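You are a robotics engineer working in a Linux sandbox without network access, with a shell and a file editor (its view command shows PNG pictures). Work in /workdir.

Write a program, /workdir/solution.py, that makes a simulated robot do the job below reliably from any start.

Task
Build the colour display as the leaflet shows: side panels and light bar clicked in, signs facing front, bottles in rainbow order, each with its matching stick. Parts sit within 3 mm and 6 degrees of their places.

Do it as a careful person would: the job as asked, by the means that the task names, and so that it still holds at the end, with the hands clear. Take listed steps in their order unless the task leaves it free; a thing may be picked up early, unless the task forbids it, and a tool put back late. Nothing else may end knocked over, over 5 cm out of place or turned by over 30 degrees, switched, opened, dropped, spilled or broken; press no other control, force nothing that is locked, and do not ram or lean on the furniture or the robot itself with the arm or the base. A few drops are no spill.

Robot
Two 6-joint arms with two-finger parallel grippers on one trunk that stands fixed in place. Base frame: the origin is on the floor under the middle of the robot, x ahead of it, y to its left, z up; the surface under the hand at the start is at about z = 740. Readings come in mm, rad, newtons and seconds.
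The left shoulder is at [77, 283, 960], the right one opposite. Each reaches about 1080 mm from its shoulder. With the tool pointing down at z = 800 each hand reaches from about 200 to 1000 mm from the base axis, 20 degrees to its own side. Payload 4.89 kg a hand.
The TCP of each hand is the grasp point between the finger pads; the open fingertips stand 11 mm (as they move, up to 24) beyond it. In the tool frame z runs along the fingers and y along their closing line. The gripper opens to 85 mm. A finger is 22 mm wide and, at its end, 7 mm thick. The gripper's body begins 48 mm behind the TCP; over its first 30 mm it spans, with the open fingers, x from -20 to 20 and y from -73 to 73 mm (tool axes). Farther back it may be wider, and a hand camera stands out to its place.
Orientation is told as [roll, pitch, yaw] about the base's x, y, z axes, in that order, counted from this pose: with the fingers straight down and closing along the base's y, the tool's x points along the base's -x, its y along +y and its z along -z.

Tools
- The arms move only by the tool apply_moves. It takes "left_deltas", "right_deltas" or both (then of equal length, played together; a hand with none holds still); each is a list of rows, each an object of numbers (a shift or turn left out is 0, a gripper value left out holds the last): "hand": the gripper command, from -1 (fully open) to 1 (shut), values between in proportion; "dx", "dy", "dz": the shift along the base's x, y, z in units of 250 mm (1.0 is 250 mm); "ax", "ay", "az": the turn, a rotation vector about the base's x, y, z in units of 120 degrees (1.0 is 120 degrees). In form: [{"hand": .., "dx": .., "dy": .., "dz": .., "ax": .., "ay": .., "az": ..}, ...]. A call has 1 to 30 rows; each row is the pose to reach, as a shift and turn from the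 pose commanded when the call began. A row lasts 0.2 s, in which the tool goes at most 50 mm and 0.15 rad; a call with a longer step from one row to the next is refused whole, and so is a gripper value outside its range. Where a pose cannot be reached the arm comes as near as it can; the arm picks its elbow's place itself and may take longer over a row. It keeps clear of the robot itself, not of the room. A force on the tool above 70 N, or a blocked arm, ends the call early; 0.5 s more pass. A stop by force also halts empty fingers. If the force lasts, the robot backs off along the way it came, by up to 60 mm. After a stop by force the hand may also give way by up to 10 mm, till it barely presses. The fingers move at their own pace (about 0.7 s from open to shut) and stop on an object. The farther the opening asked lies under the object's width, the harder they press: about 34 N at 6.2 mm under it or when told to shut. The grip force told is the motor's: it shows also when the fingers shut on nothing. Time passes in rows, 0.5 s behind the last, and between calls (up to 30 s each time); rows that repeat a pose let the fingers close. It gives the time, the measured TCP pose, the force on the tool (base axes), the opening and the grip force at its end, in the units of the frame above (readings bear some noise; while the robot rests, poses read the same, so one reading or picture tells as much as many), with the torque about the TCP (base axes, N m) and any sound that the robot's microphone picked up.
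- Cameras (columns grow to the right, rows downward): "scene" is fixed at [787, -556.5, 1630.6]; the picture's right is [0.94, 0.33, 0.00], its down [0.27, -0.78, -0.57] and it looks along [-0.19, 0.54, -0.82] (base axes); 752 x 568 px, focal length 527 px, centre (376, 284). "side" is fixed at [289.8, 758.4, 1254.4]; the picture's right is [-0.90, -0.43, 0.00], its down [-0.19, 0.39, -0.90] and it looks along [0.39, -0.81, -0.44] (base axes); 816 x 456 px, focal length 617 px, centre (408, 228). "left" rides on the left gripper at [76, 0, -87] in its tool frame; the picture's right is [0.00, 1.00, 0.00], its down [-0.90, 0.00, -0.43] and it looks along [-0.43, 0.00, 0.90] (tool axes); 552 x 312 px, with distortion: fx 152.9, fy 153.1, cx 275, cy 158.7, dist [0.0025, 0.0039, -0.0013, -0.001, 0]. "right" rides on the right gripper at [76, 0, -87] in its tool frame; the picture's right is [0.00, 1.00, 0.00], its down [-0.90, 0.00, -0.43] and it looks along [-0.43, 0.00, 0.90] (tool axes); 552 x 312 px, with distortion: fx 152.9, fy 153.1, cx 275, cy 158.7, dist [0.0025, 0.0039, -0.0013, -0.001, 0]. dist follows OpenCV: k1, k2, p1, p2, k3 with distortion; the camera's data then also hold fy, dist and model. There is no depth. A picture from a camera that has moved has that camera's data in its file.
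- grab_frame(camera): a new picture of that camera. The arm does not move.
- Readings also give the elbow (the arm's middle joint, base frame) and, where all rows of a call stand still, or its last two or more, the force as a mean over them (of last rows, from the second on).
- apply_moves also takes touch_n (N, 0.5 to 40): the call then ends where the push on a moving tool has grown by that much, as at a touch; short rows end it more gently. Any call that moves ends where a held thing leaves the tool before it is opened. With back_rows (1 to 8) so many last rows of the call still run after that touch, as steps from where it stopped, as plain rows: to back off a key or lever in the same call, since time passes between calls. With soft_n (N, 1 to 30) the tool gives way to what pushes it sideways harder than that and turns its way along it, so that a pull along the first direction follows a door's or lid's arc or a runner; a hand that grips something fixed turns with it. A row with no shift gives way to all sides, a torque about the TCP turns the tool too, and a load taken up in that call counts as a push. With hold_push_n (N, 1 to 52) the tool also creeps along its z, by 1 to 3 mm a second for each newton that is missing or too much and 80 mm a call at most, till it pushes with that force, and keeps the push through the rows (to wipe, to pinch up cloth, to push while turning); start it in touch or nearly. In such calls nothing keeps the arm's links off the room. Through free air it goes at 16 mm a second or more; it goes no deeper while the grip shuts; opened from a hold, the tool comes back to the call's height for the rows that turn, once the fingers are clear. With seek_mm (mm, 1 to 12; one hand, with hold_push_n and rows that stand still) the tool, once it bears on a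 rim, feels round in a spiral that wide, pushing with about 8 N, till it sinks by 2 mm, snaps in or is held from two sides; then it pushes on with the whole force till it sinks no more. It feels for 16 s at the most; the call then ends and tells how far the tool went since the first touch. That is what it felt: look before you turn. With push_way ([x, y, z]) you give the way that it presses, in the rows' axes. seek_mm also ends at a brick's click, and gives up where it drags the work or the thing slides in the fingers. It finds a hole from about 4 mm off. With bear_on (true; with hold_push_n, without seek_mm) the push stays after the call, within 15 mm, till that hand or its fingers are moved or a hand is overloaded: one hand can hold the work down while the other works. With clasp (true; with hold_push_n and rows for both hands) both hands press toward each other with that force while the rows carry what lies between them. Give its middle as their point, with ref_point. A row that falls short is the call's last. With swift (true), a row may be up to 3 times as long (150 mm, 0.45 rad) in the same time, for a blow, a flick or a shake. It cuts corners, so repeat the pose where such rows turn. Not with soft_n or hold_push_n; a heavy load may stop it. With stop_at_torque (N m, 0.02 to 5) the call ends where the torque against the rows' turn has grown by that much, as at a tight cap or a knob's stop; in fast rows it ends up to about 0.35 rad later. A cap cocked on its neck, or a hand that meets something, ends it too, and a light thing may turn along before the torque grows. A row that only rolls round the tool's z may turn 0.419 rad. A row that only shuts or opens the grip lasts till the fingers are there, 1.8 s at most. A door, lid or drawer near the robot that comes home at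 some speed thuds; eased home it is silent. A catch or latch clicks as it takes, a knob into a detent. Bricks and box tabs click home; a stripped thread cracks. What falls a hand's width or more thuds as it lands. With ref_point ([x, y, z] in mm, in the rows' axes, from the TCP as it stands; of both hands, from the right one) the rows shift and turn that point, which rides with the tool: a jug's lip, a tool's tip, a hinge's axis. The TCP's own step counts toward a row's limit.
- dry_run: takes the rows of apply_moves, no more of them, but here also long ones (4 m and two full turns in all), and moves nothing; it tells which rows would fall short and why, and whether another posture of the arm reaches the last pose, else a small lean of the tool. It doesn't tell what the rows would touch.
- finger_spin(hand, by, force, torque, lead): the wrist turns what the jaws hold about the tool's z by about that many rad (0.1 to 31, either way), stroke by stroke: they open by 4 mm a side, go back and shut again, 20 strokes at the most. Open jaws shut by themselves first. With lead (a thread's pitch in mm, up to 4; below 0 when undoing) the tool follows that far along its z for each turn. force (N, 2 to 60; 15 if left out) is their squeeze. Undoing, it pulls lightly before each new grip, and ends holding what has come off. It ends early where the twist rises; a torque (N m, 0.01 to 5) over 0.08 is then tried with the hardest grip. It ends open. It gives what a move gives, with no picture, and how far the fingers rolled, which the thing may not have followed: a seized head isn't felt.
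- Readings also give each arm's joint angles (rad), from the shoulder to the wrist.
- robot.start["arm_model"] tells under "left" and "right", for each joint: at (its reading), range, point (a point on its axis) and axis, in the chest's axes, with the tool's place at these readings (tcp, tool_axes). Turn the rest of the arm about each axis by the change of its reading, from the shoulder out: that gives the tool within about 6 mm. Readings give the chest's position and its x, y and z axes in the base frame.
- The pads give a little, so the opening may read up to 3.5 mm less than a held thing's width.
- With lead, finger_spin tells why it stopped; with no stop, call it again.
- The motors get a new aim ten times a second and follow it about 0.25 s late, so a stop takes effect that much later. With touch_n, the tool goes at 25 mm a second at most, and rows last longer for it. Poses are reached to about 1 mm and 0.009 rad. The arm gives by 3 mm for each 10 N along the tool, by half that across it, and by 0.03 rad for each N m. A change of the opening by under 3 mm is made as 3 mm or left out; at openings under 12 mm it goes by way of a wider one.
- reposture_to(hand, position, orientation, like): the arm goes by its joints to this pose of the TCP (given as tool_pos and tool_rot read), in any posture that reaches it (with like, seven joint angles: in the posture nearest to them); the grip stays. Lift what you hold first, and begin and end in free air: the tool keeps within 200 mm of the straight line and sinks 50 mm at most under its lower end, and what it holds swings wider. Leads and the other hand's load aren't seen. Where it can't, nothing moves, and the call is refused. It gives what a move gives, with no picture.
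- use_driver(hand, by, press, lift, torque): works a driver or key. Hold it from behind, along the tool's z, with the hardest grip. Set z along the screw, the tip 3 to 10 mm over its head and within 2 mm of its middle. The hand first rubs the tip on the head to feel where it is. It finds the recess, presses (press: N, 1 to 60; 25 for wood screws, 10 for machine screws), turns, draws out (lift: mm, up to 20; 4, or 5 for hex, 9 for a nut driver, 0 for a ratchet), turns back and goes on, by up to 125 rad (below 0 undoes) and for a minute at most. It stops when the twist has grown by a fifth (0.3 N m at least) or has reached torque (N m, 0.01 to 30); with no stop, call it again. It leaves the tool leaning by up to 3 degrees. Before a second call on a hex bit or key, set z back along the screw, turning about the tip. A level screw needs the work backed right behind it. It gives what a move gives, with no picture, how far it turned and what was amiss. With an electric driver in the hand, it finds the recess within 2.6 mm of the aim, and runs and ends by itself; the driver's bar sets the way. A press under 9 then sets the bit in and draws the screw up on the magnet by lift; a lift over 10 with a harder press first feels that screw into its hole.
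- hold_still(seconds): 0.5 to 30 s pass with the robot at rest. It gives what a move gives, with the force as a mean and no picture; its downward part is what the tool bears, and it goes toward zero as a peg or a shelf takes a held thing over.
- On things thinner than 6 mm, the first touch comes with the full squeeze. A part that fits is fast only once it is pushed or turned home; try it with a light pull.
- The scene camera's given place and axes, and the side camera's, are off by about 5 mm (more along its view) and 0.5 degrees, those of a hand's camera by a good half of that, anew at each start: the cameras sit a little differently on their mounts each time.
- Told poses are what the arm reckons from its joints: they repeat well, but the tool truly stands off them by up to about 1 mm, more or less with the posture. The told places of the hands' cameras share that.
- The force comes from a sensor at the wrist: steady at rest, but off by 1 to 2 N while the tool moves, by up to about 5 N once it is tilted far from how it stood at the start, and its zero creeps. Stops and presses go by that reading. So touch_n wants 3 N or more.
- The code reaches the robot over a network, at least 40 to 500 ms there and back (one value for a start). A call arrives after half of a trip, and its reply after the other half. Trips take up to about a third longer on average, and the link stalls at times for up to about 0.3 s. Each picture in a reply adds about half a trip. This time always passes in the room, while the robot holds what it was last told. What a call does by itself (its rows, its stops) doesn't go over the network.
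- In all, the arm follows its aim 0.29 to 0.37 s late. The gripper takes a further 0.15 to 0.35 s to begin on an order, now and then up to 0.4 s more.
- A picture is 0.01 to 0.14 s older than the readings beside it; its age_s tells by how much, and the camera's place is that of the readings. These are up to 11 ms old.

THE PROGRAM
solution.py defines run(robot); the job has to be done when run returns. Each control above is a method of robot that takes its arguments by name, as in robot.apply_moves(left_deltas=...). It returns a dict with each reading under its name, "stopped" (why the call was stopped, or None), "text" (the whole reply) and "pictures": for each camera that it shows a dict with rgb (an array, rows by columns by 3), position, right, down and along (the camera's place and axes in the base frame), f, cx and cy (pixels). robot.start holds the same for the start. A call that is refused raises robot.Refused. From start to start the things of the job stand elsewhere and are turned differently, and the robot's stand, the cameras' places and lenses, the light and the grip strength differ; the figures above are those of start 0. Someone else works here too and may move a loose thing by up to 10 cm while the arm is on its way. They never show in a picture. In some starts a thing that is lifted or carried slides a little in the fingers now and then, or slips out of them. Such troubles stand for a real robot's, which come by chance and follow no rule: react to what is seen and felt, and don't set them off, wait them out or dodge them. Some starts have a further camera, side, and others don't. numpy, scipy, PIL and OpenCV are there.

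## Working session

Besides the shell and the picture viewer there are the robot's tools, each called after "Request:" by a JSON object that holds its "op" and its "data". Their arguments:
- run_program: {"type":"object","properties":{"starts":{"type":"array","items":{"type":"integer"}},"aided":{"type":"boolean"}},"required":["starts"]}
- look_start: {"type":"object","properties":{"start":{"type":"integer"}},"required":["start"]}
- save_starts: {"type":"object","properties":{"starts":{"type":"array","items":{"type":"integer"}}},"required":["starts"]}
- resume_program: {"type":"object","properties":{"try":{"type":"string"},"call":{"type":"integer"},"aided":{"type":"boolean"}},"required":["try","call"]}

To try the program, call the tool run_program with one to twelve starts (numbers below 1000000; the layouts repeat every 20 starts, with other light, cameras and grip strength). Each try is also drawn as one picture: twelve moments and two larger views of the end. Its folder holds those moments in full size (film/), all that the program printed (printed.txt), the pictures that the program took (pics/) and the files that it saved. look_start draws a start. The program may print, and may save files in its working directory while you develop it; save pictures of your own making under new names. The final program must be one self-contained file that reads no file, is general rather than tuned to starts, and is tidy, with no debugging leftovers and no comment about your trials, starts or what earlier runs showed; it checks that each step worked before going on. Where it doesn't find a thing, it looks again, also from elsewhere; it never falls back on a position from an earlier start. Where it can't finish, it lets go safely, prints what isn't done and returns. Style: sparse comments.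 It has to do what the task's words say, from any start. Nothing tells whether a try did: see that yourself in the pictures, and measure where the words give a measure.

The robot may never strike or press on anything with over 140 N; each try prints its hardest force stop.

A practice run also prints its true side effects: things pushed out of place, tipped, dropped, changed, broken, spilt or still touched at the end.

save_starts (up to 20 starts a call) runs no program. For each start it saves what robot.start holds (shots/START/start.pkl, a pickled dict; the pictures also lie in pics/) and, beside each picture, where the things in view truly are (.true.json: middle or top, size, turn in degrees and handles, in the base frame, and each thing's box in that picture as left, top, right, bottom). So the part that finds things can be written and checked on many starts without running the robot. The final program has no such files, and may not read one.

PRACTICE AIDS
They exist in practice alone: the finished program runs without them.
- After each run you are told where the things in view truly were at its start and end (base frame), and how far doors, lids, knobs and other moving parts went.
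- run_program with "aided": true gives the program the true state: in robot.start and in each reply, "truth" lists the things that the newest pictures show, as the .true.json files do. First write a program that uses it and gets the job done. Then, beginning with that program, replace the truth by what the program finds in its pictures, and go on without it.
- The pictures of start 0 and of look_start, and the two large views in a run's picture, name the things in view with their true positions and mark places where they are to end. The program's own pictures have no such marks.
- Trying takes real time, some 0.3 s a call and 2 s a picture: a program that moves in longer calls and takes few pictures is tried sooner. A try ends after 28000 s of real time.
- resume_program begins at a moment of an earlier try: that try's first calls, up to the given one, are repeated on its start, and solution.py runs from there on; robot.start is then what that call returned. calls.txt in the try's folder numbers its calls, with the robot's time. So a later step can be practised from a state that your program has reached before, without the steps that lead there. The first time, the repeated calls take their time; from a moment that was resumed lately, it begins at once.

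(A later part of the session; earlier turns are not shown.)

```bash
cd /workdir && ls && wc -l src/*.py && cat dev/mk.sh && cat dev/rs.sh && cat src/z_dev.py && cat dev/z_drop.py
```

```text
__pycache__
dev
pics
runs
shots
solution.py
src
start0
v
  166 src/a_geo.py
  221 src/b_kit.py
  275 src/c_vis.py
  147 src/d_hand.py
  687 src/e_job.py
   85 src/z_dev.py
 1581 total
cd /workdir; cat src/[a-y]_*.py $@ > solution.py; python3 -m py_compile solution.py; python3 dev/names.py; wc -l solution.py; date
# rs.sh RUN "part name" "CHANCE args" SEED [python list of part names]
cd /workdir; cat dev/z_drop.py > /tmp/b.py; cat >> /tmp/b.py <<F
CHANCE=dict($3); SEED=$4
def body(s,P):
    for n in ${5:-['$2']}:
        if s.attempt(s.mount,P[n],30): s.done.add(P[n])
        log('RESULT',n,P[n] in s.done)
F
python3 dev/res.py $1 $(grep -m1 "MOUNT $2" runs/$1/log.txt | cut -d' ' -f1) /tmp/b.py


# ---- development overlay
import pickle, time, traceback
np.set_printoptions(precision=2,suppress=True,linewidth=200)
LOG=open('log.txt','w'); ST=dict(t=0,truth={},job=None,n=0); SH=[]
def log(*a): print('%.0f'%ST['t'],*a,file=LOG,flush=True)
def e6(T): return np.r_[T[:3,3],Rotation.from_matrix(T[:3,:3]).as_euler('xyz',degrees=True)].round(1)
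def tname(p): return {'shelf':'upper display shelf'}.get(p.name,p.name.replace(' bottle',' tester bottle').replace(' stick',' tester stick'))
def err(p,T=None):
    t=ST['truth'].get(tname(p)); T=p.pose if T is None else T
    if not t or T is None: return ''
    return 'ERR %s tilt %s/%.1f'%((apply(T,p.middle)-t['centre']).round(1),t['tilt'],tilt(T))
def wrap(cls,name,after=None,before=None):
    f=getattr(cls,name)
    def g(s,*a,**k):
        if before: before(s,*a,**k)
        r=f(s,*a,**k)
        if after: after(r,s,*a,**k)
        return r
    setattr(cls,name,g)
def truth(r):
    held=[tname(h.part) for h in ST['job'].hands if h.part] if ST['job'] else []
    for t in r.get('truth') or []:
        o=ST['truth'].get(t['name'])
        if o and t['name'] not in held and (norm(np.subtract(o['centre'],t['centre']))>2.5 or abs(o['tilt']-t['tilt'])>2): log('  MOVED',t['name'],np.subtract(t['centre'],o['centre']),t['yaw'],t['tilt'])
        ST['truth'][t['name']]=t
def onread(s,r):
    ST['t']=r['t']; s.F=np.array(r[s.side+'_wrist_force']); truth(r)
    x=[l[:110] for l in r['text'].split('\n') if not l.startswith(('left','right','chest','t:')) and 'as much as was asked' not in l]
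    if x and r['t']: log('  SAYS',s.side,*x)
wrap(Hand,'read',before=onread)
def rel(p): return e6(inv(ST['job'].base.pose)@p.pose) if p.pose is not None else None
_view=Job.view
def view(s,hand,reply=None):
    reply=reply or s.robot.grab_frame(camera=hand.side); truth(reply)
    p=dict(reply['pictures'][hand.side]); p.update(name=len(SH),cam=hand.side,tp=hand.pose[:3,3],tR=hand.pose[:3,:3],w=hand.width,hands={g.side:(g.pose,g.width) for g in s.hands},truth=list(ST['truth'].values()),t=ST['t'],poses={q.name:q.pose for q in [s.base]+s.parts},mounts={g.side:(g.mount,g.balance) for g in s.hands})
    p['rgb']=cv2.imencode('.jpg',np.ascontiguousarray(np.asarray(p['rgb'],np.uint8)[...,::-1]),[1,96,cv2.IMWRITE_JPEG_SAMPLING_FACTOR,cv2.IMWRITE_JPEG_SAMPLING_FACTOR_444])[1].tobytes()
    SH.append(p); v=_view(s,hand,reply); v.name=p['name']; return v
Job.view=view
_refine=refine
def refine(shape,T,views,*a,**k):
    r=_refine(shape,T,views,*a,**k); who=[f.name for f in traceback.extract_stack() if f.name[0]!='<' and f.name!='g'][-2]
    if 'spot' not in [f.name for f in traceback.extract_stack()] or r[1]>.5: log('    fit',who,shape.solids[0].colour,[v.name for v in views][:4],e6(inv(T)@r[0]),'%.2f'%r[1])
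    return r
wrap(Job,'calibrate',lambda r,s,h:log('CAL',h.side,e6(s.base.pose),e6(h.mount),h.balance,h.dazzled))
wrap(Job,'spot',lambda r,s,p,*a:log('SPOT',p.name,r,rel(p),err(p)))
wrap(Evidence,'search',lambda r,s,*a:log('    search',[(e6(T).round().tolist(),round(float(q),2)) for T,q in r[:3]]))
wrap(Job,'mount',before=lambda s,p:log('MOUNT',p.name,rel(p)))
wrap(Job,'stand_up',before=lambda s,p:log('SWEEP',p.name,err(p)))
wrap(Job,'seek',before=lambda s,p:log('SEEK',p.name))
wrap(Job,'check',lambda r,s,p,v:log('  CHECK',p.name,r,e6(inv(p.seat)@p.pose),err(p)))
wrap(Hand,'close_on',lambda r,s,p,g,w:log('  GRIP',s.side,p.name,s.width,rel(p),e6(g@DOWN),err(p)))
wrap(Hand,'let_go',before=lambda s,*a:s.part and log('  LETGO',s.part.name,e6(inv(s.part.seat)@s.part.pose),s.F,err(s.part)))
wrap(Hand,'play',lambda r,s,p,**k:r and not s.part and log('  STOP',s.side,s.F,gap(p[-1],s.pose)[0]))
wrap(Hand,'press',lambda r,s,f:log('  PRESS',f,s.F,s.pose[:3,3]))
wrap(Hand,'reaches',lambda r,s,*p:r or log('  NOREACH',s.side,[e6(T@DOWN).round().tolist() for T in (p[0],p[-1])]))
wrap(Hand,'arrived',lambda r,s,g:r or log('  OFF',s.side,e6(g@DOWN),*gap(g,s.pose),s.F))
wrap(Job,'lower',lambda r,s,h,o,st:log('  DAB',h.part.name,o,e6(inv(h.part.seat)@h.part.pose),h.F,err(h.part)))
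wrap(Job,'inspect_grip',lambda r,s,h:log('  INSPECT',h.part.name,e6(h.grip@DOWN),err(h.part)))
wrap(Job,'fit_grip',lambda r,s,h,*a:log('  HELD',h.part.name,e6(h.grip@DOWN),err(h.part)))
wrap(Job,'build',before=lambda s:ST.update(job=s))
_free=Job.free_hands
def free(s): log('TROUBLE',traceback.format_exc().strip().split('\n')[-1][:200],[f.name for f in traceback.extract_tb(__import__('sys').exc_info()[2]) if f.name!='g']); _free(s)
Job.free_hands=free
_att=Job.attempt
def att(s,action,part,tries):
    def safe(p):
        try: return action(p)
        except (Failed,s.robot.Refused): raise
        except Exception: log('BUG',*traceback.format_exc().split('\n')[-5:]); raise Failed('BUG')
    return _att(s,safe,part,tries)
Job.attempt=att
_print=print; SAID=set()
def print(*a,**k):
    if 'file' in k or a[0] not in SAID: SAID.add(a[0]); _print(*a,**k)
_run=run
def run(robot):
    try: _run(robot)
    except Exception: log('BUG',*traceback.format_exc().split('\n')[-5:]); print('BUG')
    finally: log('END',{k.replace(' tester',''):t['tilt'] for k,t in ST['truth'].items() if t['tilt']>1}); log('CPU',time.process_time()); pickle.dump(SH,open('shots.pkl','wb'))
def _w(w): return [round(w[0]),'w%.0f a%.1f'%w[2:4],e6(w[1]@DOWN).round()]+(['ASIDE'] if w[6] is None else [e6(w[5]@inv(w[4])@w[1]@DOWN).round(),e6(w[5]@w[6]@DOWN).round()])
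wrap(Job,'ways_to_pass',lambda r,s,g,p:log('  WAYS',g.side,rel(p),len(r),*(_w(r[0]) if r else [])))
wrap(Job,'roomy_place',lambda r,s,h:log('  WAYS aside',e6(inv(s.base.pose)@r@inv(h.grip))))
wrap(Hand,'shift',lambda r,s,by,*a,**k:'hold_push_n' in k and log('  WAYS drag',by,r,e6(inv(ST['job'].base.pose)@s.pose@DOWN),s.F))

# deliberate drops
DROP=dict(rng=None,left={},now=False,bad={})
_put=Job.put
def put(s,hand):
    if DROP['rng'] is None: DROP['rng']=np.random.default_rng(SEED+int(abs(s.base.pose[0,3])*1e4)%100000)
    p=hand.part; again=p in DROP['left']
    if not again: DROP['left'][p]=int(CHANCE.get(type(p).__name__,0)+DROP['rng'].random())
    if again: log('RECOVERED',p.name,err(p)); DROP['bad'][p]=0
    if DROP['left'][p]>0:
        if again: s.travel(hand,moved(p.home@hand.grip,22*UP)); hand.source=hand.pose
        DROP['left'][p]-=1; DROP['now']=True
    return _put(s,hand)
Job.put=put
_follow=Hand.follow
def follow(s,path,exact=True):
    if not(DROP['now'] and s.part): return _follow(s,path,exact)
    DROP['now']=False; k=int(DROP['rng'].integers(1,max(2,min(len(path)-4,16)))); path=path[:k+4]; rows=s.rows(path)
    for r in rows[s.side+'_deltas'][k:]: r['hand']=1-(s.width+5)/42.5
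    p=s.part; s.part=None; r=s.robot.apply_moves(**rows); s.aim=path[-1]; s.opening=s.width+5; s.read(r); p.pose=moved(s.pose@inv(s.grip),.3*gap(s.pose,s.source)[0]); log('DROP',p.name,rel(p))
    raise Failed('dropped')
Hand.follow=follow
_mount=Job.mount
def mount(s,p):
    DROP['bad'][p]=DROP['bad'].get(p,0)+1
    if DROP['bad'][p]>4: return False
    return _mount(s,p)
Job.mount=mount
```

```bash
cd /workdir && cat src/a_geo.py src/b_kit.py
```

```text
"""Builds the colour display in the order of its leaflet.

Lengths are in mm, poses are 4x4 matrices. A part's frame has its origin under
the middle of its foot, x toward the back of the display and z up.
"""
from contextlib import suppress
from functools import lru_cache
from itertools import groupby, product

import cv2
import numpy as np
from numpy.linalg import inv, norm
from scipy import ndimage
from scipy.spatial import ConvexHull, cKDTree
from scipy.spatial.transform import Rotation

UP = np.array([0.0, 0.0, 1.0])
DOWN = np.diag([-1.0, 1.0, -1.0, 1.0])


class Failed(Exception):
    """A step did not work."""


# ---------------------------------------------------------------- poses

def pose(at=(0, 0, 0), roll=0, pitch=0, yaw=0):
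    T = np.eye(4)
    T[:3, :3] = Rotation.from_euler("xyz", [roll, pitch, yaw], degrees=True).as_matrix()
    T[:3, 3] = at
    return T


def moved(T, shift=(0, 0, 0), turn=(0, 0, 0)):
    """T shifted, and turned about its own origin, in the outer frame's axes."""
    T = T.copy()
    T[:3, 3] += shift
    T[:3, :3] = Rotation.from_rotvec(turn).as_matrix() @ T[:3, :3]
    return T


def gap(A, B):
    """The shift and the turn that lead from A to B."""
    return B[:3, 3] - A[:3, 3], Rotation.from_matrix(B[:3, :3] @ A[:3, :3].T).as_rotvec()


def nudge(x):
    """Poses from shifts and rotation vectors in degrees."""
    T = np.tile(np.eye(4), (*x.shape[:-1], 1, 1))
    T[..., :3, :3] = Rotation.from_rotvec(np.radians(x[..., 3:6])).as_matrix()
    T[..., :3, 3] = x[..., :3]
    return T


def apply(T, points):
    return np.asarray(points) @ T[:3, :3].T + T[:3, 3]


def heading(T):
    return np.degrees(np.arctan2(T[1, 0] - T[0, 1], T[0, 0] + T[1, 1]))


def tilt(T):
    return np.degrees(np.arccos(np.clip(T[2, 2], -1, 1)))


def unit(v):
    return v / (norm(v, axis=-1, keepdims=True) + 1e-9)


def dot(a, b):
    return (a * b).sum(-1)


# ---------------------------------------------------------------- shapes

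class Solid:
    """A convex piece of one colour. Edge samples hold point, direction and both faces' normals."""

    def __init__(self, colour, points):
        self.colour = colour
        hull = ConvexHull(np.array(points, float))
        self.corners = hull.points[hull.vertices]
        self.faces = hull.points[hull.simplices]
        self.planes = np.unique(hull.equations.round(5), axis=0)
        edges = []
        for i, (corners, others) in enumerate(zip(hull.simplices, hull.neighbors)):
            for k, j in enumerate(others):
                n, m = hull.equations[[i, j], :3]
                if j > i and n @ m < 0.9999:
                    edges += edge(*hull.points[np.delete(corners, k)], n, m)
        self.edges = np.array(edges)


def edge(a, b, n, m):
    count = int(np.ceil(min(norm(b - a) / 2, 8 + norm(b - a) / 6)))
    return [(a + (b - a) * (i + 0.5) / count, unit(b - a), n, m) for i in range(count)]


def grid(xs, ys, zs):
    return np.stack(np.meshgrid(xs, ys, zs), -1).reshape(-1, 3).astype(float)


def box(colour, xs, ys, zs):
    return Solid(colour, grid(xs, ys, zs))


def slab(colour, depth, width, zs):
    return box(colour, (-depth / 2, depth / 2), (-width / 2, width / 2), zs)


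def circle(x, y, r, z, count=20):
    turns = np.arange(count) * 2 * np.pi / count
    return [(x + r * np.cos(a), y + r * np.sin(a), z) for a in turns]


def oblong(x, y, depth, width, z):
    return [(x + a * depth / 2, y + b * width / 2, z) for a, b in ((1, 1), (-1, 1), (-1, -1), (1, -1))]


def turned(colour, profile, y=0):
    return Solid(colour, [p for r, z in profile for p in circle(0, y, r, z)])


def plate(depth, width, height, r):
    corners = oblong(0, 0, depth - 2 * r, width - 2 * r, 0)
    return Solid("white", [p for x, y, _ in corners for z in (0, height) for p in circle(x, y, r, z, 12)])


class Shape:
    """Convex solids, the outlines of holes in their top, and marks to know it by.

    A mark is a colour, a weight (below 0 where that colour must not show) and points.
    """

    def __init__(self, solids, marks=(), holes=()):
        self.solids, self.marks = solids, marks
        rims = []
        for outline in map(np.array, holes):
            for a, b in zip(outline, np.roll(outline, -1, 0)):
                rims += edge(a, b, UP, np.cross(UP, unit(b - a)))
        self.rims = np.array(rims).reshape(-1, 4, 3)
        skin = []
        for a, b, c in np.concatenate([s.faces for s in solids]):
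            u = np.linspace(0, 1, int(max(norm(b - a), norm(c - a)) / 2.5) + 2)[:, None, None]
            v = np.linspace(0, 1, int(norm(c - b) / 2.5) + 2)[:, None]
            skin.append((a + u * (b - a + v * (c - b))).reshape(-1, 3))
        skin = np.concatenate([s.corners for s in solids] + skin)
        self.skin = skin[np.unique(np.round(skin / 2) @ [1e6, 1e3, 1], return_index=True)[1]]


def fingertip(width):
    """How far the fingers reach beyond the TCP."""
    return np.sqrt(57.5 ** 2 - (width / 2 - 5.5) ** 2) - 33


@lru_cache(maxsize=None)
def gripper(width):
    h, t = width / 2, fingertip(width)
    finger = [(h, t), (h + 7, t), (h + 11, t - 6), (h + 11, t - 42), (h, t - 42)]
    links = [(h, t - 39), (h + 13, t - 39), (h + 30, t - 46), (61 + h / 4, -62 - h / 2), (5, -80)]
    solids = [Solid(None, [(x, side * y, z) for y, z in outline for x in (-half, half)])
              for outline, half in ((finger, 11), (links, 19)) for side in (-1, 1)]
    return Shape(solids + [
        slab(None, 40, 44, (-80, -47)), turned(None, [(28, -60), (39, -80), (45, -200)]),
        box(None, (-56, -30), (-16, 16), (-120, -82)), box(None, (62, 102), (-24, 24), (-122, -80))])


# ---------------------------------------------------------------- the kit

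UPPER = {"red": 82, "orange": 12, "yellow": -58}
LOWER = {"green": 117, "blue": 47, "purple": -23, "pink": -93}
STICK_ASIDE = -33
WIDEST = 73


def across(half, count=2):
    return np.linspace(-half, half, count)


def tester_holes(x, row, z):
    return ([circle(x, y, 13.75, z) for y in row.values()]
            + [oblong(x, y + STICK_ASIDE, 3.6, 9, z) for y in row.values()])


def white_top(depth, width, z):
    x, y = depth / 2, width / 2
    return [("white", 1, grid(across(x - 5, 3), across(y - 5, 7), z)),
            ("white", -0.4, grid(across(x + 12), across(y - 20, 4), z)),
            ("white", -0.4, grid(across(x - 5, 3), across(y + 12), z))]


BASE = Shape([plate(140, 290, 16, 8)], white_top(140, 290, 16),
             tester_holes(-26, LOWER, 16) + [oblong(-59, 0, 4.6, 181, 16)]
             + [oblong(40, y, 36.4, 6.4, 16) for y in (-128, 128)]
             + [circle(40, y, 3.2, 16, 8) for y in (-70, 70)])
SHELF = Shape([plate(56, 290, 14, 5)], white_top(56, 290, 14),
              tester_holes(-9, UPPER, 14) + [oblong(19, 0, 4.6, 121, 14)]
              + [oblong(0, y, 23, 7.2, 14) for y in (-128, 128)])
SHELF_EDGE = Shape(SHELF.solids, [
    ("white", 1, grid(28, across(138, 9), (3, 7, 11))), ("white", -0.4, grid(28, across(155), (4, 10))),
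    ("white", -0.5, grid(30, across(100, 4), (-9, 23)))])
PANEL = Shape([slab("plum", 54, 6, (10, 68)), slab("plum", 35, 6, (0, 12)), slab("plum", 22, 6, (66, 80))],
              [("plum", 1, grid(across(24, 4), 0, (14, 30, 48, 65))), ("plum", 0.3, grid(across(8), 0, (72, 77))),
               ("plum", -0.4, grid(across(33), 0, (20, 40, 60, 78)))])
BAR = Shape([slab("cream", 15, 174, (17, 22)), slab("steel", 18, 180, (8, 18))]
            + [turned(None, [(2.5, 0), (2.5, 9)], y) for y in (-70, 70)],
            [("cream", 1, grid(across(4, 3), across(83, 9), 21)), ("cream", -0.4, grid(across(4), across(102), 21)),
             ("cream", -0.4, grid(across(21), across(70, 4), 21)), ("cream", -0.3, grid(0, across(70, 4), (3, 35)))])
BAR_BELOW = Shape(BAR.solids, [
    ("white", 1, grid(across(5, 3), across(84, 8), 8)), ("gold", 0.3, grid(0, across(70), (2, 6))),
    ("white", -0.4, grid(across(4), across(102), 8)), ("white", -0.5, grid(across(21), across(70, 4), 8))])
HEADER = Shape([slab("plum", 4, 190, (11, 115)), slab("plum", 4, 120, (0, 13))],
               [("plum", 1, grid(-2, across(88, 9), 111)), ("plum", 0.5, grid(-2, (-90, -72, 72, 90), (80, 95)))]
               + [(colour, 0.2, grid(-2, 75 - 25 * i, (30, 55))) for i, colour in enumerate([*UPPER, *LOWER])])
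SIGN = Shape([slab("gold", 4, 180, (0, 28))],
             [("gold", 1, grid(0, across(86, 12), (12, 25))), ("gold", -0.4, grid(0, across(98), (12, 25))),
              ("gold", -0.3, grid(0, across(60, 3), 42))])


def bottle(colour):
    return Shape([turned(colour, [(12, 0), (13, 2), (13, 29), (11.7, 33.5), (8, 37)]),
                  turned("black", [(7.5, 38.5), (7, 70)])],
                 [(colour, 1, grid(across(7), across(7), (8, 18, 29))),
                  ("black", 0.6, grid(across(3), across(3), (44, 55, 66))),
                  (colour, -0.4, grid(across(17), across(17), 18))])


def stick(colour):
    outline = [(6.5, 52), (7, 60), (6.8, 68), (5.6, 74), (3.4, 77.7), (1, 79)]
    nail = [(x + 3.6 * (k * half / 7) ** 2, k * half, z)
            for half, z in outline for k in (-1, -0.6, 0, 0.6, 1) for x in (-1.25, 0)]
    return Shape([Solid(colour, nail), slab("ivory", 2.5, 8, (0, 52))],
                 [(colour, 1, grid(0.5, across(4, 3), (55, 61, 67, 73))),
                  ("white", 0.3, grid(0, across(1.5), (8, 20, 30, 40, 47))),
                  ("white", -0.15, grid(0, across(9), (8, 20, 30, 40))),
                  (colour, -0.4, grid(0, across(12), (56, 70))), (colour, -0.4, grid(0, across(3), (42, 88)))])


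def grips(at, yaws, pitches, beyond):
    """Tool poses in a part's frame that pinch it at a point so far beyond the TCP."""
    return [pose(at, pitch=pitch, yaw=yaw) @ DOWN @ pose((0, 0, -beyond)) for pitch in pitches for yaw in yaws]


class Part:
    holder = None    # what it stands in on the board
    other_looks = ()  # when it has toppled
    stand = 0        # its foot's height over the board there
    turns = range(-90, 90, 6)
    alike = (0,)     # turns about z that leave it the same
    leans = ((0, 0),)  # rolls and pitches at which it may rest in a slot
    play = (1.5, 1.5, 2)
    clicks = False
    lean_in = 0      # pitch at which it is put in
    sink = 6         # how far under its seat it is pushed while feeling for it
    clearance = 10   # how much wider than it the fingers open to let go
    sweeps = ()      # to stand it upright: the fingertips' height, pitch and yaw, two openings, strokes along x

    def __init__(self, name, shape, on, seat, depth):
        self.name, self.shape, self.on, self.place, self.depth = name, shape, on, pose(seat), depth
        self.pose, self.home, self.found, self.misses, self.laid_aside = None, None, False, [], 0
        self.size = np.ptp(shape.skin, axis=0)
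        self.middle = shape.skin.min(0) + self.size / 2

    @property
    def seat(self):
        return self.on.pose @ self.place

    def in_seat(self):
        return norm(gap(self.seat, self.pose)[0]) < 3 and tilt(self.pose) < 12

    def straight(self):
        return self.in_seat() and tilt(self.pose) < (4.5 if self.sweeps else 5.5)

    def closing_lines(self):
        """Directions across the part as it lies, each with the sine of its angle to the nearest face's normal."""
        long = self.size.argmax()
        lines = [(self.pose @ pose(yaw=yaw))[:3, i] for yaw in self.alike if 0 <= yaw < 90 for i in {0, 1, 2} - {long}]
        level = unit(np.cross(self.pose[:3, long], UP))
        askew = min(norm(np.cross(lines, level), axis=1))
        lines += [self.pose[:3, long]] * bool(self.size[long] < WIDEST)
        return [(y, 0) for y in lines if abs(y[2]) < 0.75] + [(level, askew)] * bool(askew > 0.14)

    def pinches(self):
        """Tool poses that close across the part: pose, the points between the fingers, lever arm, askewness."""
        skin, long = apply(self.pose, self.shape.skin), self.size.argmax()
        for (y, askew), pitch in product(self.closing_lines(), range(-45, 46, 15)):
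            x, frame = unit(np.cross(UP, y)), pose(apply(self.pose, self.middle))
            frame[:3, :3] = np.c_[x, y, np.cross(x, y)] @ pose(pitch=pitch)[:3, :3]
            for along in across(self.size[long] / 2, int(self.size[long] / 6)) if tilt(frame @ DOWN) < 50 else ():
                at = moved(frame, along * self.pose[:3, long])
                points = apply(inv(at), skin)
                points = points[abs(points[:, 0]) < 11]
                tips = min(points[:, 2].max() + 2, points[:, 2].min() + 22)
                points = points[points[:, 2] < tips]
                low, high = points[:, 1].min(), points[:, 1].max()
                if high - low < WIDEST:
                    tcp = (0, (low + high) / 2, tips - fingertip(high - low))
                    yield at @ pose(tcp), points - tcp, abs(along) * norm(self.pose[:2, long]), askew

    def missed(self, tool):
        """How often the fingers came away empty from this pose."""
        return sum(norm(gap(tool, miss)[0]) < 5 for miss in self.misses)

    def flips(self, T):
        """The pose, and the same turned by half a turn about each of the part's axes."""
        return [T @ pose(self.middle, roll, pitch) @ pose(-self.middle) for roll, pitch in product((0, 180), repeat=2)]

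    def topples(self, T):
        """The flips that keep the part's ends on their sides, as toppling does."""
        return [T for T in self.flips(T) if T[:3, 1] @ (np.eye(4) if self.pose is None else self.pose)[:3, 1] >= 0]

    def right_way_round(self, T, views):
        """The true one of the poses that look alike."""
        return T


class Panel(Part):
    holder = Shape([slab(None, 56, 22, (-2, 10))])
    stand, width, clicks, alike = 2, 6, True, (0, 180)
    grips = grips((0, 0, 62), (0,), (-10, -22), 12)


class Bar(Part):
    holder = Shape([turned(None, [(7, -3), (7, 5)], y) for y in (-70, 70)])
    stand, width, clicks, alike, play, sink = 3, 18, True, (0, 180), (0.4, 1, 2), -3.6
    other_looks = (BAR_BELOW,)
    grips = grips((0, 0, 13), (90, -90), (0,), 16.4)


class Shelf(Part):
    width, turns, play = 56, range(0, 360, 6), (0.1, 0.1, 2)
    other_looks = (SHELF_EDGE,)
    grips = grips((0, 0, 7), (90, -90), (0,), 13.7)

    def right_way_round(self, T, views):
        if any(apply(inv(T), view.pose[:3, 3])[2] > 40 for view in views):
            return T
        return max(self.topples(T), key=lambda other: other[:3, 2] @ T[:3, 2])


class Header(Part):
    holder = Shape([slab(None, 18, 136, (-2, 11))])
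    stand, width, turns, play = 2, 4, range(0, 360, 9), (0.3, 2, 1.5)
    leans = ((0, 0), (0, -6.5), (0, 6.5))
    grips = grips((0, 0, 103), (90, -90), (0,), 12)
    sweeps = [(107, 0, 90, 40, 40, (-18, 18, 0))]


class Sign(Part):
    holder = Shape([slab(None, 18, 194, (-2, 9))])
    stand, width, play, lean_in, sink, clearance = 1.5, 4, (0.3, 1.5, 1.5), -6, -3, 4
    grips = grips((0, 0, 24), (90, -90), (0,), 21.5)

    def right_way_round(self, T, views):
        if abs(T[2, 2]) > 0.7:
            return min(self.topples(T), key=tilt)
        face_up, face_down = sorted(self.topples(T), key=lambda T: T[2, 0])
        return face_up if shows_lettering(face_up, views) else face_down


class Bottle(Part):
    holder = Shape([turned(None, [(17, 0), (17, 6)])])
    width, turns, play = 15, (0,), (0.3, 0.3, 0)
    alike = range(-180, 180, 15)
    grips = grips((0, 0, 57), (0,), (-10, -22), 12)


class Stick(Part):
    holder = Shape([slab(None, 16, 22, (0, 16))])
    width, turns, clearance = 14, (0,), 7
    leans = ((0, 0), (0, -6), (0, 6), (-6, 0), (6, 0))
    grips = grips((1.5, 0, 64), (0,), (-10, -22), 10)
    sweeps = [(69, -20, 90, 28, 6.5, (-5, 2.3)), (70, -12, 0, 32, 17, ())]


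def leaflet(base):
    """The parts in the order in which they go on."""
    shelf = Shelf("shelf", SHELF, base, (40, 0, 74), 12)
    parts = [Panel("right side panel", PANEL, base, (40, -128, 6), 10),
             Panel("left side panel", PANEL, base, (40, 128, 6), 10),
             Bar("light bar", BAR, base, (40, 0, 8), 8),
             shelf, Header("header sign", HEADER, shelf, (19, 0, 4), 10)]
    for row, on, x, z in ((UPPER, shelf, -9, 5), (LOWER, base, -26, 7)):
        parts += [Bottle(c + " bottle", bottle(c), on, (x, y, z), 9) for c, y in row.items()]
        parts += [Stick(c + " stick", stick(c), on, (x, y + STICK_ASIDE, z), 9) for c, y in row.items()]
    return parts + [Sign("front sign", SIGN, base, (-59, 0, 8), 8)]
```

```bash
cd /workdir && cat src/c_vis.py src/d_hand.py
```

```text
# ---------------------------------------------------------------- seeing

# hue, its spread, least saturation, least and most brightness
TINTS = {
    "red": (356, 10, 0.5, 25, 999), "orange": (19, 10, 0.56, 45, 999), "yellow": (51, 12, 0.52, 60, 999),
    "green": (133, 28, 0.32, 20, 999), "blue": (226, 14, 0.46, 30, 999), "purple": (272, 18, 0.36, 25, 999),
    "pink": (328, 20, 0.22, 90, 999), "plum": (326, 16, 0.3, 25, 240), "gold": (40, 12, 0.56, 30, 999),
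}


def ramp(value, middle, width):
    return np.clip(0.5 + (value - middle) / width, 0, 1)


def sample(image, uv, method=cv2.INTER_LINEAR):
    flat = uv.reshape(-1, 2).astype(np.float32)
    rows = np.resize(flat, (len(flat) // 1024 + 1, 1024, 2))
    out = cv2.remap(image, rows, None, method).astype(np.float32)
    return out.reshape(-1, *image.shape[2:])[:len(flat)].reshape(*uv.shape[:-1], *image.shape[2:])


class View:
    """A picture from a hand's camera, with the grippers as they stood."""

    def __init__(self, picture, hand, grippers):
        self.hand, self.grippers = hand, grippers
        self.rgb = np.array(picture["rgb"], np.uint8)
        self.told = pose(picture["position"])
        self.told[:3, :3] = Rotation.from_matrix(
            np.array([picture[k] for k in ("right", "down", "along")]).T).as_matrix()
        self.focal = np.array([picture["f"], picture.get("fy", picture["f"])])
        self.centre = np.array([picture["cx"], picture["cy"]]) - 0.5
        self.dist = picture.get("dist", [0] * 5)
        self.dazzled = (self.rgb.min(2) > 245).mean() > 0.25
        self.maps = {}

    @property
    def pose(self):
        return self.told @ self.hand.mount

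    def pixels(self, points):
        """Where points given in the camera's frame show."""
        k1, k2, p1, p2, k3 = self.dist
        x, y = (np.clip(points[..., i] / np.maximum(points[..., 2], 1e-3), -2.5, 2.5) for i in (0, 1))
        r = x * x + y * y
        s = np.maximum(1 + r * (k1 + r * (k2 + r * k3)), 0.8) + 2 * (p1 * y + p2 * x)
        return np.stack([x * s + p2 * r, y * s + p1 * r], -1) * self.focal + self.centre

    def project(self, points):
        return self.pixels(apply(inv(self.pose), points))

    def likeness(self, colour):
        """For each pixel, from 0 to 255, how much it looks like that colour."""
        if colour not in self.maps:
            rgb = cv2.GaussianBlur(np.float32(self.rgb), (0, 0), 0.6) * np.float32(self.hand.balance)
            hue, sat, value = cv2.split(cv2.cvtColor(rgb, cv2.COLOR_RGB2HSV))
            if colour in TINTS:
                middle, spread, pale, dark, bright = TINTS[colour]
                like = (ramp(spread, abs((hue - middle + 180) % 360 - 180), 6) * ramp(sat, pale, 0.16)
                        * ramp(value, dark, 20) * ramp(bright, value, 40))
                if colour == "pink":
                    like *= ramp(0.6, sat, 0.12)
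            elif colour == "cream":
                like = ramp(20, abs(hue - 54), 10) * ramp(0.08, abs(sat - 0.13), 0.04) * ramp(value, 160, 40)
            elif colour == "black":
                like = ramp(60, value, 40)
            else:
                like = ramp(0.26, sat, 0.12) * ramp(rgb[..., 0] / np.percentile(rgb.min(2), 98), 0.7, 0.16)
            self.maps[colour] = np.uint8(255 * like)
        return self.maps[colour]

    def cover(self, things, margin):
        mask = np.zeros(self.rgb.shape[:2], np.uint8)
        for shape, T in things:
            for solid in shape.solids:
                points = apply(inv(self.pose) @ T, solid.corners)
                if points[:, 2].min() > 3:
                    cv2.fillConvexPoly(mask, cv2.convexHull(self.pixels(points).round().astype(np.int32)), 1)
        return cv2.dilate(mask, np.ones((2 * margin + 1,) * 2, np.uint8)) > 0


def hidden(points, eye, solid, margin):
    """Which points the solid, grown by the margin, hides from the eye."""
    normals, offsets = solid.planes[:, :3], solid.planes[:, 3] - margin
    start, rate = normals @ eye + offsets, (points - eye) @ normals.T
    if start.max() < 0:
        return np.zeros(len(points), bool)
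    cross = -start / np.where(abs(rate) < 1e-9, 1e-9, rate)
    return np.where(rate <= -1e-9, cross, 0).max(1) < np.where(rate > -1e-9, cross, 1).min(1).clip(max=1)


def outline(view, shape, T, others):
    """The shape's edge samples that this view should show: colour, point, direction, way out."""
    eye = apply(inv(T), view.pose[:3, 3])
    groups = []
    for solid in shape.solids:
        point, along, n, m = solid.edges.transpose(1, 0, 2)
        a, b = dot(n, unit(eye - point)), dot(m, unit(eye - point))
        keep = a * b < 0
        if solid.colour == "white":
            facing = np.where(a[:, None] > 0, n, m)
            keep &= (abs(facing[:, 2]) > 0.9) | (facing @ T[2, :3] > 0.7)
        if solid.colour:
            groups.append((solid, point[keep], along[keep], unit(n + m)[keep]))
    if len(shape.rims) and eye[2] > 40:
        groups.append((shape.solids[0], shape.rims[:, 0], shape.rims[:, 1], shape.rims[:, 3]))
    screens = [(*o, 1.5) for o in others] + [(*g, 2) for g in view.grippers]
    for owner, point, along, out in groups:
        uv = view.project(apply(T, point))
        keep = ((uv > 6) & (uv < np.array(view.rgb.shape[1::-1]) - 7)).all(1)
        for solid in shape.solids:
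            if solid is not owner:
                keep &= ~hidden(point, eye, solid, 0.3 if solid.colour == owner.colour else -0.3)
        for screen, S, margin in screens:
            local, local_eye = apply(inv(S) @ T, point), apply(inv(S), view.pose[:3, 3])
            for solid in screen.solids:
                keep[keep] = ~hidden(local[keep], local_eye, solid, margin)
        if keep.any():
            yield owner.colour, point[keep], along[keep], out[keep]


def find_edges(view, samples, C, reach):
    """Seeks each sample's edge within reach (pixels); C leads from the shape's frame to the camera's."""
    steps = np.arange(-reach - 2.5, reach + 2.51, 0.25)
    found = [np.zeros((0, 8))]
    for colour, point, along, out in samples:
        uv = view.pixels(apply(C, point))
        tangent = unit(view.pixels(apply(C, point + 0.1 * along)) - uv)
        normal = tangent[:, ::-1] * [1, -1]
        normal *= np.sign(dot(view.pixels(apply(C, point + 0.1 * out)) - uv, normal))[:, None]
        line = uv[:, None] + steps[:, None] * normal[:, None]
        rgb = sum(sample(view.rgb, line + k * tangent[:, None], method=cv2.INTER_CUBIC) for k in (-0.7, 0, 0.7)) / 3
        slope = -4 * ndimage.gaussian_filter1d(rgb, 2, axis=1, order=1)[:, 8:-8]
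        if colour == "white":
            strength = slope.mean(2)
        else:
            strength = dot(slope, unit(rgb[:, 6:-10] - rgb[:, 16:])) / 1.7
        merit = strength * np.exp(-0.4 * (steps[8:-8] / reach) ** 2)
        if colour in TINTS or colour == "black":
            like = sample(view.likeness(colour), line) / 255
            merit *= np.clip(np.maximum(like[:, :-16], like[:, 4:-12]) - 0.7 * like[:, 16:], 0.2, 1)
        rows, best = np.arange(len(uv)), merit[:, 1:-1].argmax(1) + 1
        for _ in range(3):
            best = np.clip(best + np.stack([strength[rows, best + k] for k in (-1, 0, 1)]).argmax(0) - 1,
                           1, merit.shape[1] - 2)
        a, b, c = (strength[rows, best + k] for k in (-1, 0, 1))
        offset = steps[8 + best] + np.clip(0.125 * (a - c) / (a - 2 * b + c - 1e-6), -0.2, 0.2)
        weight = ramp(merit[rows, best], 6, 8) * (b >= a) * (b >= c)
        found.append(np.c_[point, uv + offset[:, None] * normal, normal, weight])
    return np.concatenate(found)


def fit(views, samples, placing, spread, reaches):
    """Finds the x (prior: 0 +- spread) for which placing(x), one matrix a view, lays the samples on edges.

    Gives x and the share of the samples that then lie on one.
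    """
    spread = np.append(spread, 0.3) + 1e-4
    x = np.zeros(len(spread))

    def misses(x):
        # the last unknown is how much blur fattens the thing
        return np.concatenate([dot(v.pixels(apply(C, e[:, :3])) - e[:, 3:5], e[:, 5:7]) + x[-1]
                               for v, C, e in zip(views, placing(x[:-1]), edges)])

    for reach in reaches:
        edges = [find_edges(v, s, C, reach) for v, s, C in zip(views, samples, placing(x[:-1]))]
        trust = np.concatenate(edges)[:, 7]
        miss = misses(x)
        slopes = np.stack([(misses(x + d) - miss) / 1e-3 for d in 1e-3 * np.eye(len(x))], 1)
        for _ in range(4):
            weight = 3 * trust / (1 + (miss / (0.25 * reach)) ** 2)
            x = x - np.linalg.solve(slopes.T * weight @ slopes + np.diag(spread ** -2),
                                    slopes.T @ (weight * miss) + x / spread ** 2)
            miss = misses(x)
    return x[:-1], (trust * (abs(miss) < 0.8)).sum() / (len(miss) + 5)


def refine(shape, T, views, others, spread, about=None, reaches=(4, 2.5, 1.5, 1.5)):
    """Fits a pose to the pictures' edges; spread (mm, degrees) is in the axes of the frame `about`."""
    about = T if about is None else about
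    cameras = [inv(v.pose) @ about for v in views]
    rest = inv(about) @ T
    samples = [list(outline(v, shape, T, others)) for v in views]
    x, share = fit(views, samples, lambda x: np.array(cameras) @ nudge(x) @ rest, spread, reaches)
    return about @ nudge(x) @ rest, share


def shows_lettering(T, views):
    """Whether the front sign, posed so, has its lettering toward the cameras."""
    text, margin = (np.array([sample(v.rgb[..., 0], v.project(apply(T, grid(-2, across(60, 120), zs))))
                              for v in views]).reshape(-1, 40).mean(1) for zs in ((12, 13, 15, 16), (3, 5, 23, 25)))
    bright = margin >= np.median(margin)
    return np.median(text[bright] / (margin[bright] + 1)) < 0.85


def favour_first(fits, by=0.15):
    """The first of these fits, unless another is clearly better."""
    return max(fits, key=lambda f: f[1] + by * (f is fits[0]))


def calibrate(hand, views, T):
    """Finds how the camera truly sits on the hand, and the base's pose with it."""
    for reaches in ((7, 5, 4), (3, 2, 1.5, 1.5)):
        cameras = np.array([inv(v.pose) @ T for v in views])
        samples = [list(outline(v, BASE, T, [])) for v in views]
        x, share = fit(views, samples, lambda x: inv(nudge(x[:6])) @ cameras @ nudge(x[6:]),
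                       [4, 4, 4, 0.5, 0.5, 0.5, 8, 8, 8, 0, 0, 3], reaches)
        hand.mount, T = hand.mount @ nudge(x[:6]), T @ nudge(x[6:])
    top = apply(T, BASE.marks[0][2])
    white = np.concatenate([sample(v.rgb, v.project(top)) for v in views])
    white = np.median(white[white.min(1) > 120], axis=0)
    hand.balance = white.mean() / white
    return T, share


class Evidence:
    """Rates poses of a shape by its marks' colours. What grippers and known things cover doesn't count."""

    def __init__(self, shape, views, others):
        self.shape, self.views, self.maps = shape, views, {}
        for view, colour in product(views, {mark[0] for mark in shape.marks}):
            alike = [o for o in others if colour == "white" or o[0].solids[0].colour != "white"]
            free = ~(view.cover(view.grippers, 2) | view.cover(alike, 1))
            if view.dazzled:
                free = free * (0 if colour in ("white", "cream") else 0.3)
            self.maps[view, colour] = np.uint8(np.dstack([view.likeness(colour) * free, 255 * free]))

    def seen(self, colour, points):
        """Summed likeness and summed weight at the points; near views count more."""
        total = 0
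        for view in self.views:
            local = apply(inv(view.pose).astype(np.float32), points.astype(np.float32))
            weight = np.minimum(1, 220 ** 2 / dot(local, local))[..., None]
            total = total + weight * sample(self.maps[view, colour], view.pixels(local))
        return total / 255

    def rate(self, poses):
        """About 1 for a perfect match, 0 for none."""
        score = 0
        for colour, weight, points in self.shape.marks:
            total = self.seen(colour, points @ poses[:, :3, :3].transpose(0, 2, 1) + poses[:, None, :3, 3]).mean(1)
            score = score + weight * total[:, 0] / (total[:, 1] + 0.05 * len(self.views))
        return score / sum(max(mark[1], 0) for mark in self.shape.marks)

    def climb(self, T, spread, about=None):
        """The best pose near T, and its rating."""
        about = moved(T, T[:3, :3] @ self.shape.marks[0][2].mean(0)) if about is None else about
        rest, rng = inv(about) @ T, np.random.default_rng(0)
        middle, spread = np.zeros(6), np.array(spread, float)
        for _ in range(6):
            tries = middle + spread * rng.normal(size=(200, 6))
            best = tries[np.argsort(-self.rate(about @ nudge(tries) @ rest))[:25]]
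            middle, spread = best.mean(0), 0.7 * best.std(0) + 0.3 * spread
        T = about @ nudge(middle) @ rest
        return T, self.rate(T[None])[0]

    def search(self, places, attitudes, spread):
        """Likely poses, best first; places are where the first mark's middle may be."""
        colour, _, points = self.shape.marks[0]
        total = np.concatenate([self.seen(colour, batch) for batch in np.array_split(places, len(places) // 30000 + 1)])
        likeness = total[:, 0] / (total[:, 1] + 0.1 * len(self.views))
        places = places[np.argsort(-likeness)[:np.clip((likeness > 0.4).sum(), 30, 60000 // len(attitudes))]]
        poses = np.repeat(np.array(attitudes)[:, None], len(places), 1)
        poses[..., :3, 3] = places - poses[..., :3, :3] @ points.mean(0)
        scores = np.concatenate([self.rate(batch) for batch in poses])
        poses, places, found = poses.reshape(-1, 4, 4), np.tile(places, (len(attitudes), 1)), []
        for _ in range(4):
            best = scores.argmax()
            found.append(self.climb(poses[best], spread))
            near = norm(places - places[best], axis=1) < 12 + 0.2 * np.ptp(points, axis=0).max()
            scores[near & (abs(poses[:, :3, 0] @ poses[best, :3, 0]) > 0.7)] = -1
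        return sorted(found, key=lambda f: -f[1])


# ---------------------------------------------------------------- moving

def blend(A, B, share):
    """A tool pose between A and B, turning the way that keeps the wrist off its stop."""
    turns = [heading(T @ DOWN) for T in (A, B)]
    swings = [gap(pose(yaw=turn) @ DOWN, T)[1] for turn, T in zip(turns, (A, B))]
    at, turn, swing = ((1 - share) * a + share * b for a, b in ((A[:3, 3], B[:3, 3]), turns, swings))
    return moved(pose(at, yaw=turn) @ DOWN, turn=swing)


def line(A, B, step):
    shift, turn = gap(A, B)
    turn = max(norm(turn), np.radians(abs(heading(A @ DOWN) - heading(B @ DOWN))))
    count = int(np.ceil(max(norm(shift) / step, turn / 0.12, 1e-3)))
    return [blend(A, B, i / count) for i in range(1, count + 1)]


class Ground:
    """Heights of the known things, seen from above. What is under the split height has a map of its own."""

    CELL = 2.5

    def __init__(self, things, floor, margin, split=0):
        self.heights, self.split = np.full((480, 800, 2), floor, np.float32), split
        for shape, T in things:
            points = apply(T, shape.skin)
            np.maximum.at(self.heights, self.cells(points), points[:, 2])
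        size = 1 + 2 * round(margin / self.CELL)
        self.heights = ndimage.maximum_filter(self.heights, (size, size, 1))

    def cells(self, points):
        rows, columns = np.clip((points[:, :2] + (0, 1000)) / self.CELL, 0, (479, 799)).astype(int).T
        return rows, columns, (points[:, 2] > self.split).astype(int)

    def depths(self, points):
        return self.heights[self.cells(points)] - points[:, 2]

    def lift(self, points):
        """How far the points must rise to be clear."""
        return self.depths(points).max()


class Hand:
    """One arm. `aim` is the pose last commanded, `grip` the tool's pose in the held part's frame."""

    def __init__(self, robot, side):
        self.robot, self.side = robot, side
        self.outward = 1 if side == "left" else -1
        self.shoulder = np.array(robot.start["arm_model"][side]["point"][0][:2])
        self.mount, self.balance, self.dazzled = np.eye(4), np.ones(3), False
        self.part, self.grip, self.source, self.clicked = None, None, None, False
        self.read(robot.start)
        self.aim, self.opening = self.pose, 85

    def read(self, reply):
        self.pose = pose(reply[self.side + "_tool_pos"], *np.degrees(reply[self.side + "_tool_rot"])) @ DOWN
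        self.width = reply[self.side + "_width"]
        self.joints = reply[self.side + "_joint angles"]
        heard = reply["text"].partition("heard")[2]
        self.clicked |= "snap" in heard or "click" in heard
        if self.part:
            self.part.pose = self.pose @ inv(self.grip)
            if self.width < 1.5 or "left the tool" in (reply["stopped"] or ""):
                # the arm goes on a little before it stops
                self.part.pose = moved(self.part.pose, 0.3 * gap(self.pose, self.source)[0])
                self.part, self.aim = None, self.pose
                raise Failed("it left the fingers")

    def rows(self, path):
        keys = ("dx", "dy", "dz", "ax", "ay", "az", "hand")
        steps = [np.r_[shift / 250, np.degrees(turn) / 120, 1 - self.opening / 42.5]
                 for shift, turn in (gap(self.aim, T) for T in path)]
        return {self.side + "_deltas": [dict(zip(keys, step.tolist())) for step in steps]}

    def play(self, path, **options):
        """Runs along the poses; tells whether something stopped it."""
        for first in range(0, len(path), 30):
            piece = path[first:first + 30]
            reply = self.robot.apply_moves(**self.rows(piece), **options)
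            self.aim = piece[-1]
            self.read(reply)
            if reply["stopped"]:
                nearest = min(piece, key=lambda T: norm(gap(T, self.pose)[0]))
                self.aim = moved(nearest, UP * gap(nearest, self.pose)[0])
                return True
        return False

    def arrived(self, goal):
        shift, turn = gap(goal, self.pose)
        return norm(shift) < 1.8 and norm(turn) < 0.02

    def settle(self):
        """Makes the commanded pose known again after a contact or a shortfall."""
        goal = moved(self.pose, 3 * UP)
        angles = Rotation.from_matrix((goal @ DOWN)[:3, :3]).as_euler("xyz")
        try:
            reply = self.robot.reposture_to(hand=self.side, position=goal[:3, 3].tolist(),
                                            orientation=angles.tolist(), like=list(self.joints))
        except self.robot.Refused:
            self.aim = self.pose
        else:
            self.aim = goal
            self.read(reply)

    def follow(self, path, exact=True):
        if self.play(path):
            raise Failed("the arm was stopped on its way")
        if not self.arrived(path[-1]):
            self.settle()
            if exact and (self.play(line(self.aim, path[-1], 20)) or not self.arrived(path[-1])):
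                self.settle()
                raise Failed("it is out of reach")

    def shift(self, by, step=20, **options):
        return self.play(line(self.aim, moved(self.aim, by), step), **options)

    def feel(self, down, step=2.2):
        return self.shift(-down * UP, step, touch_n=4)

    def press(self, force):
        self.play([self.aim] * 8, hold_push_n=force, push_way=[0, 0, -1])
        self.aim = moved(self.aim, UP * (gap(self.aim, self.pose)[0] - 0.4 * force))

    def open(self, opening):
        self.opening = min(opening, 85)
        self.play([self.aim])

    def close_on(self, part, grip, width, least=None):
        self.open(0)
        if not (least or max(width - 3.5, 1.5)) < self.width < width + 2.5:
            self.open(max(width, self.width) + 12)
            raise Failed("the fingers didn't get it")
        self.part, self.grip, self.source, part.misses = part, grip, self.pose, []

    def let_go(self):
        part, self.part = self.part, None
        if part:
            self.open(self.width + part.clearance)

    def reaches(self, *path):
        return "every row is in reach" in self.robot.dry_run(**self.rows(path))["text"]

    @property
    def shape(self):
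        return gripper(2 * round(self.width / 2))
```

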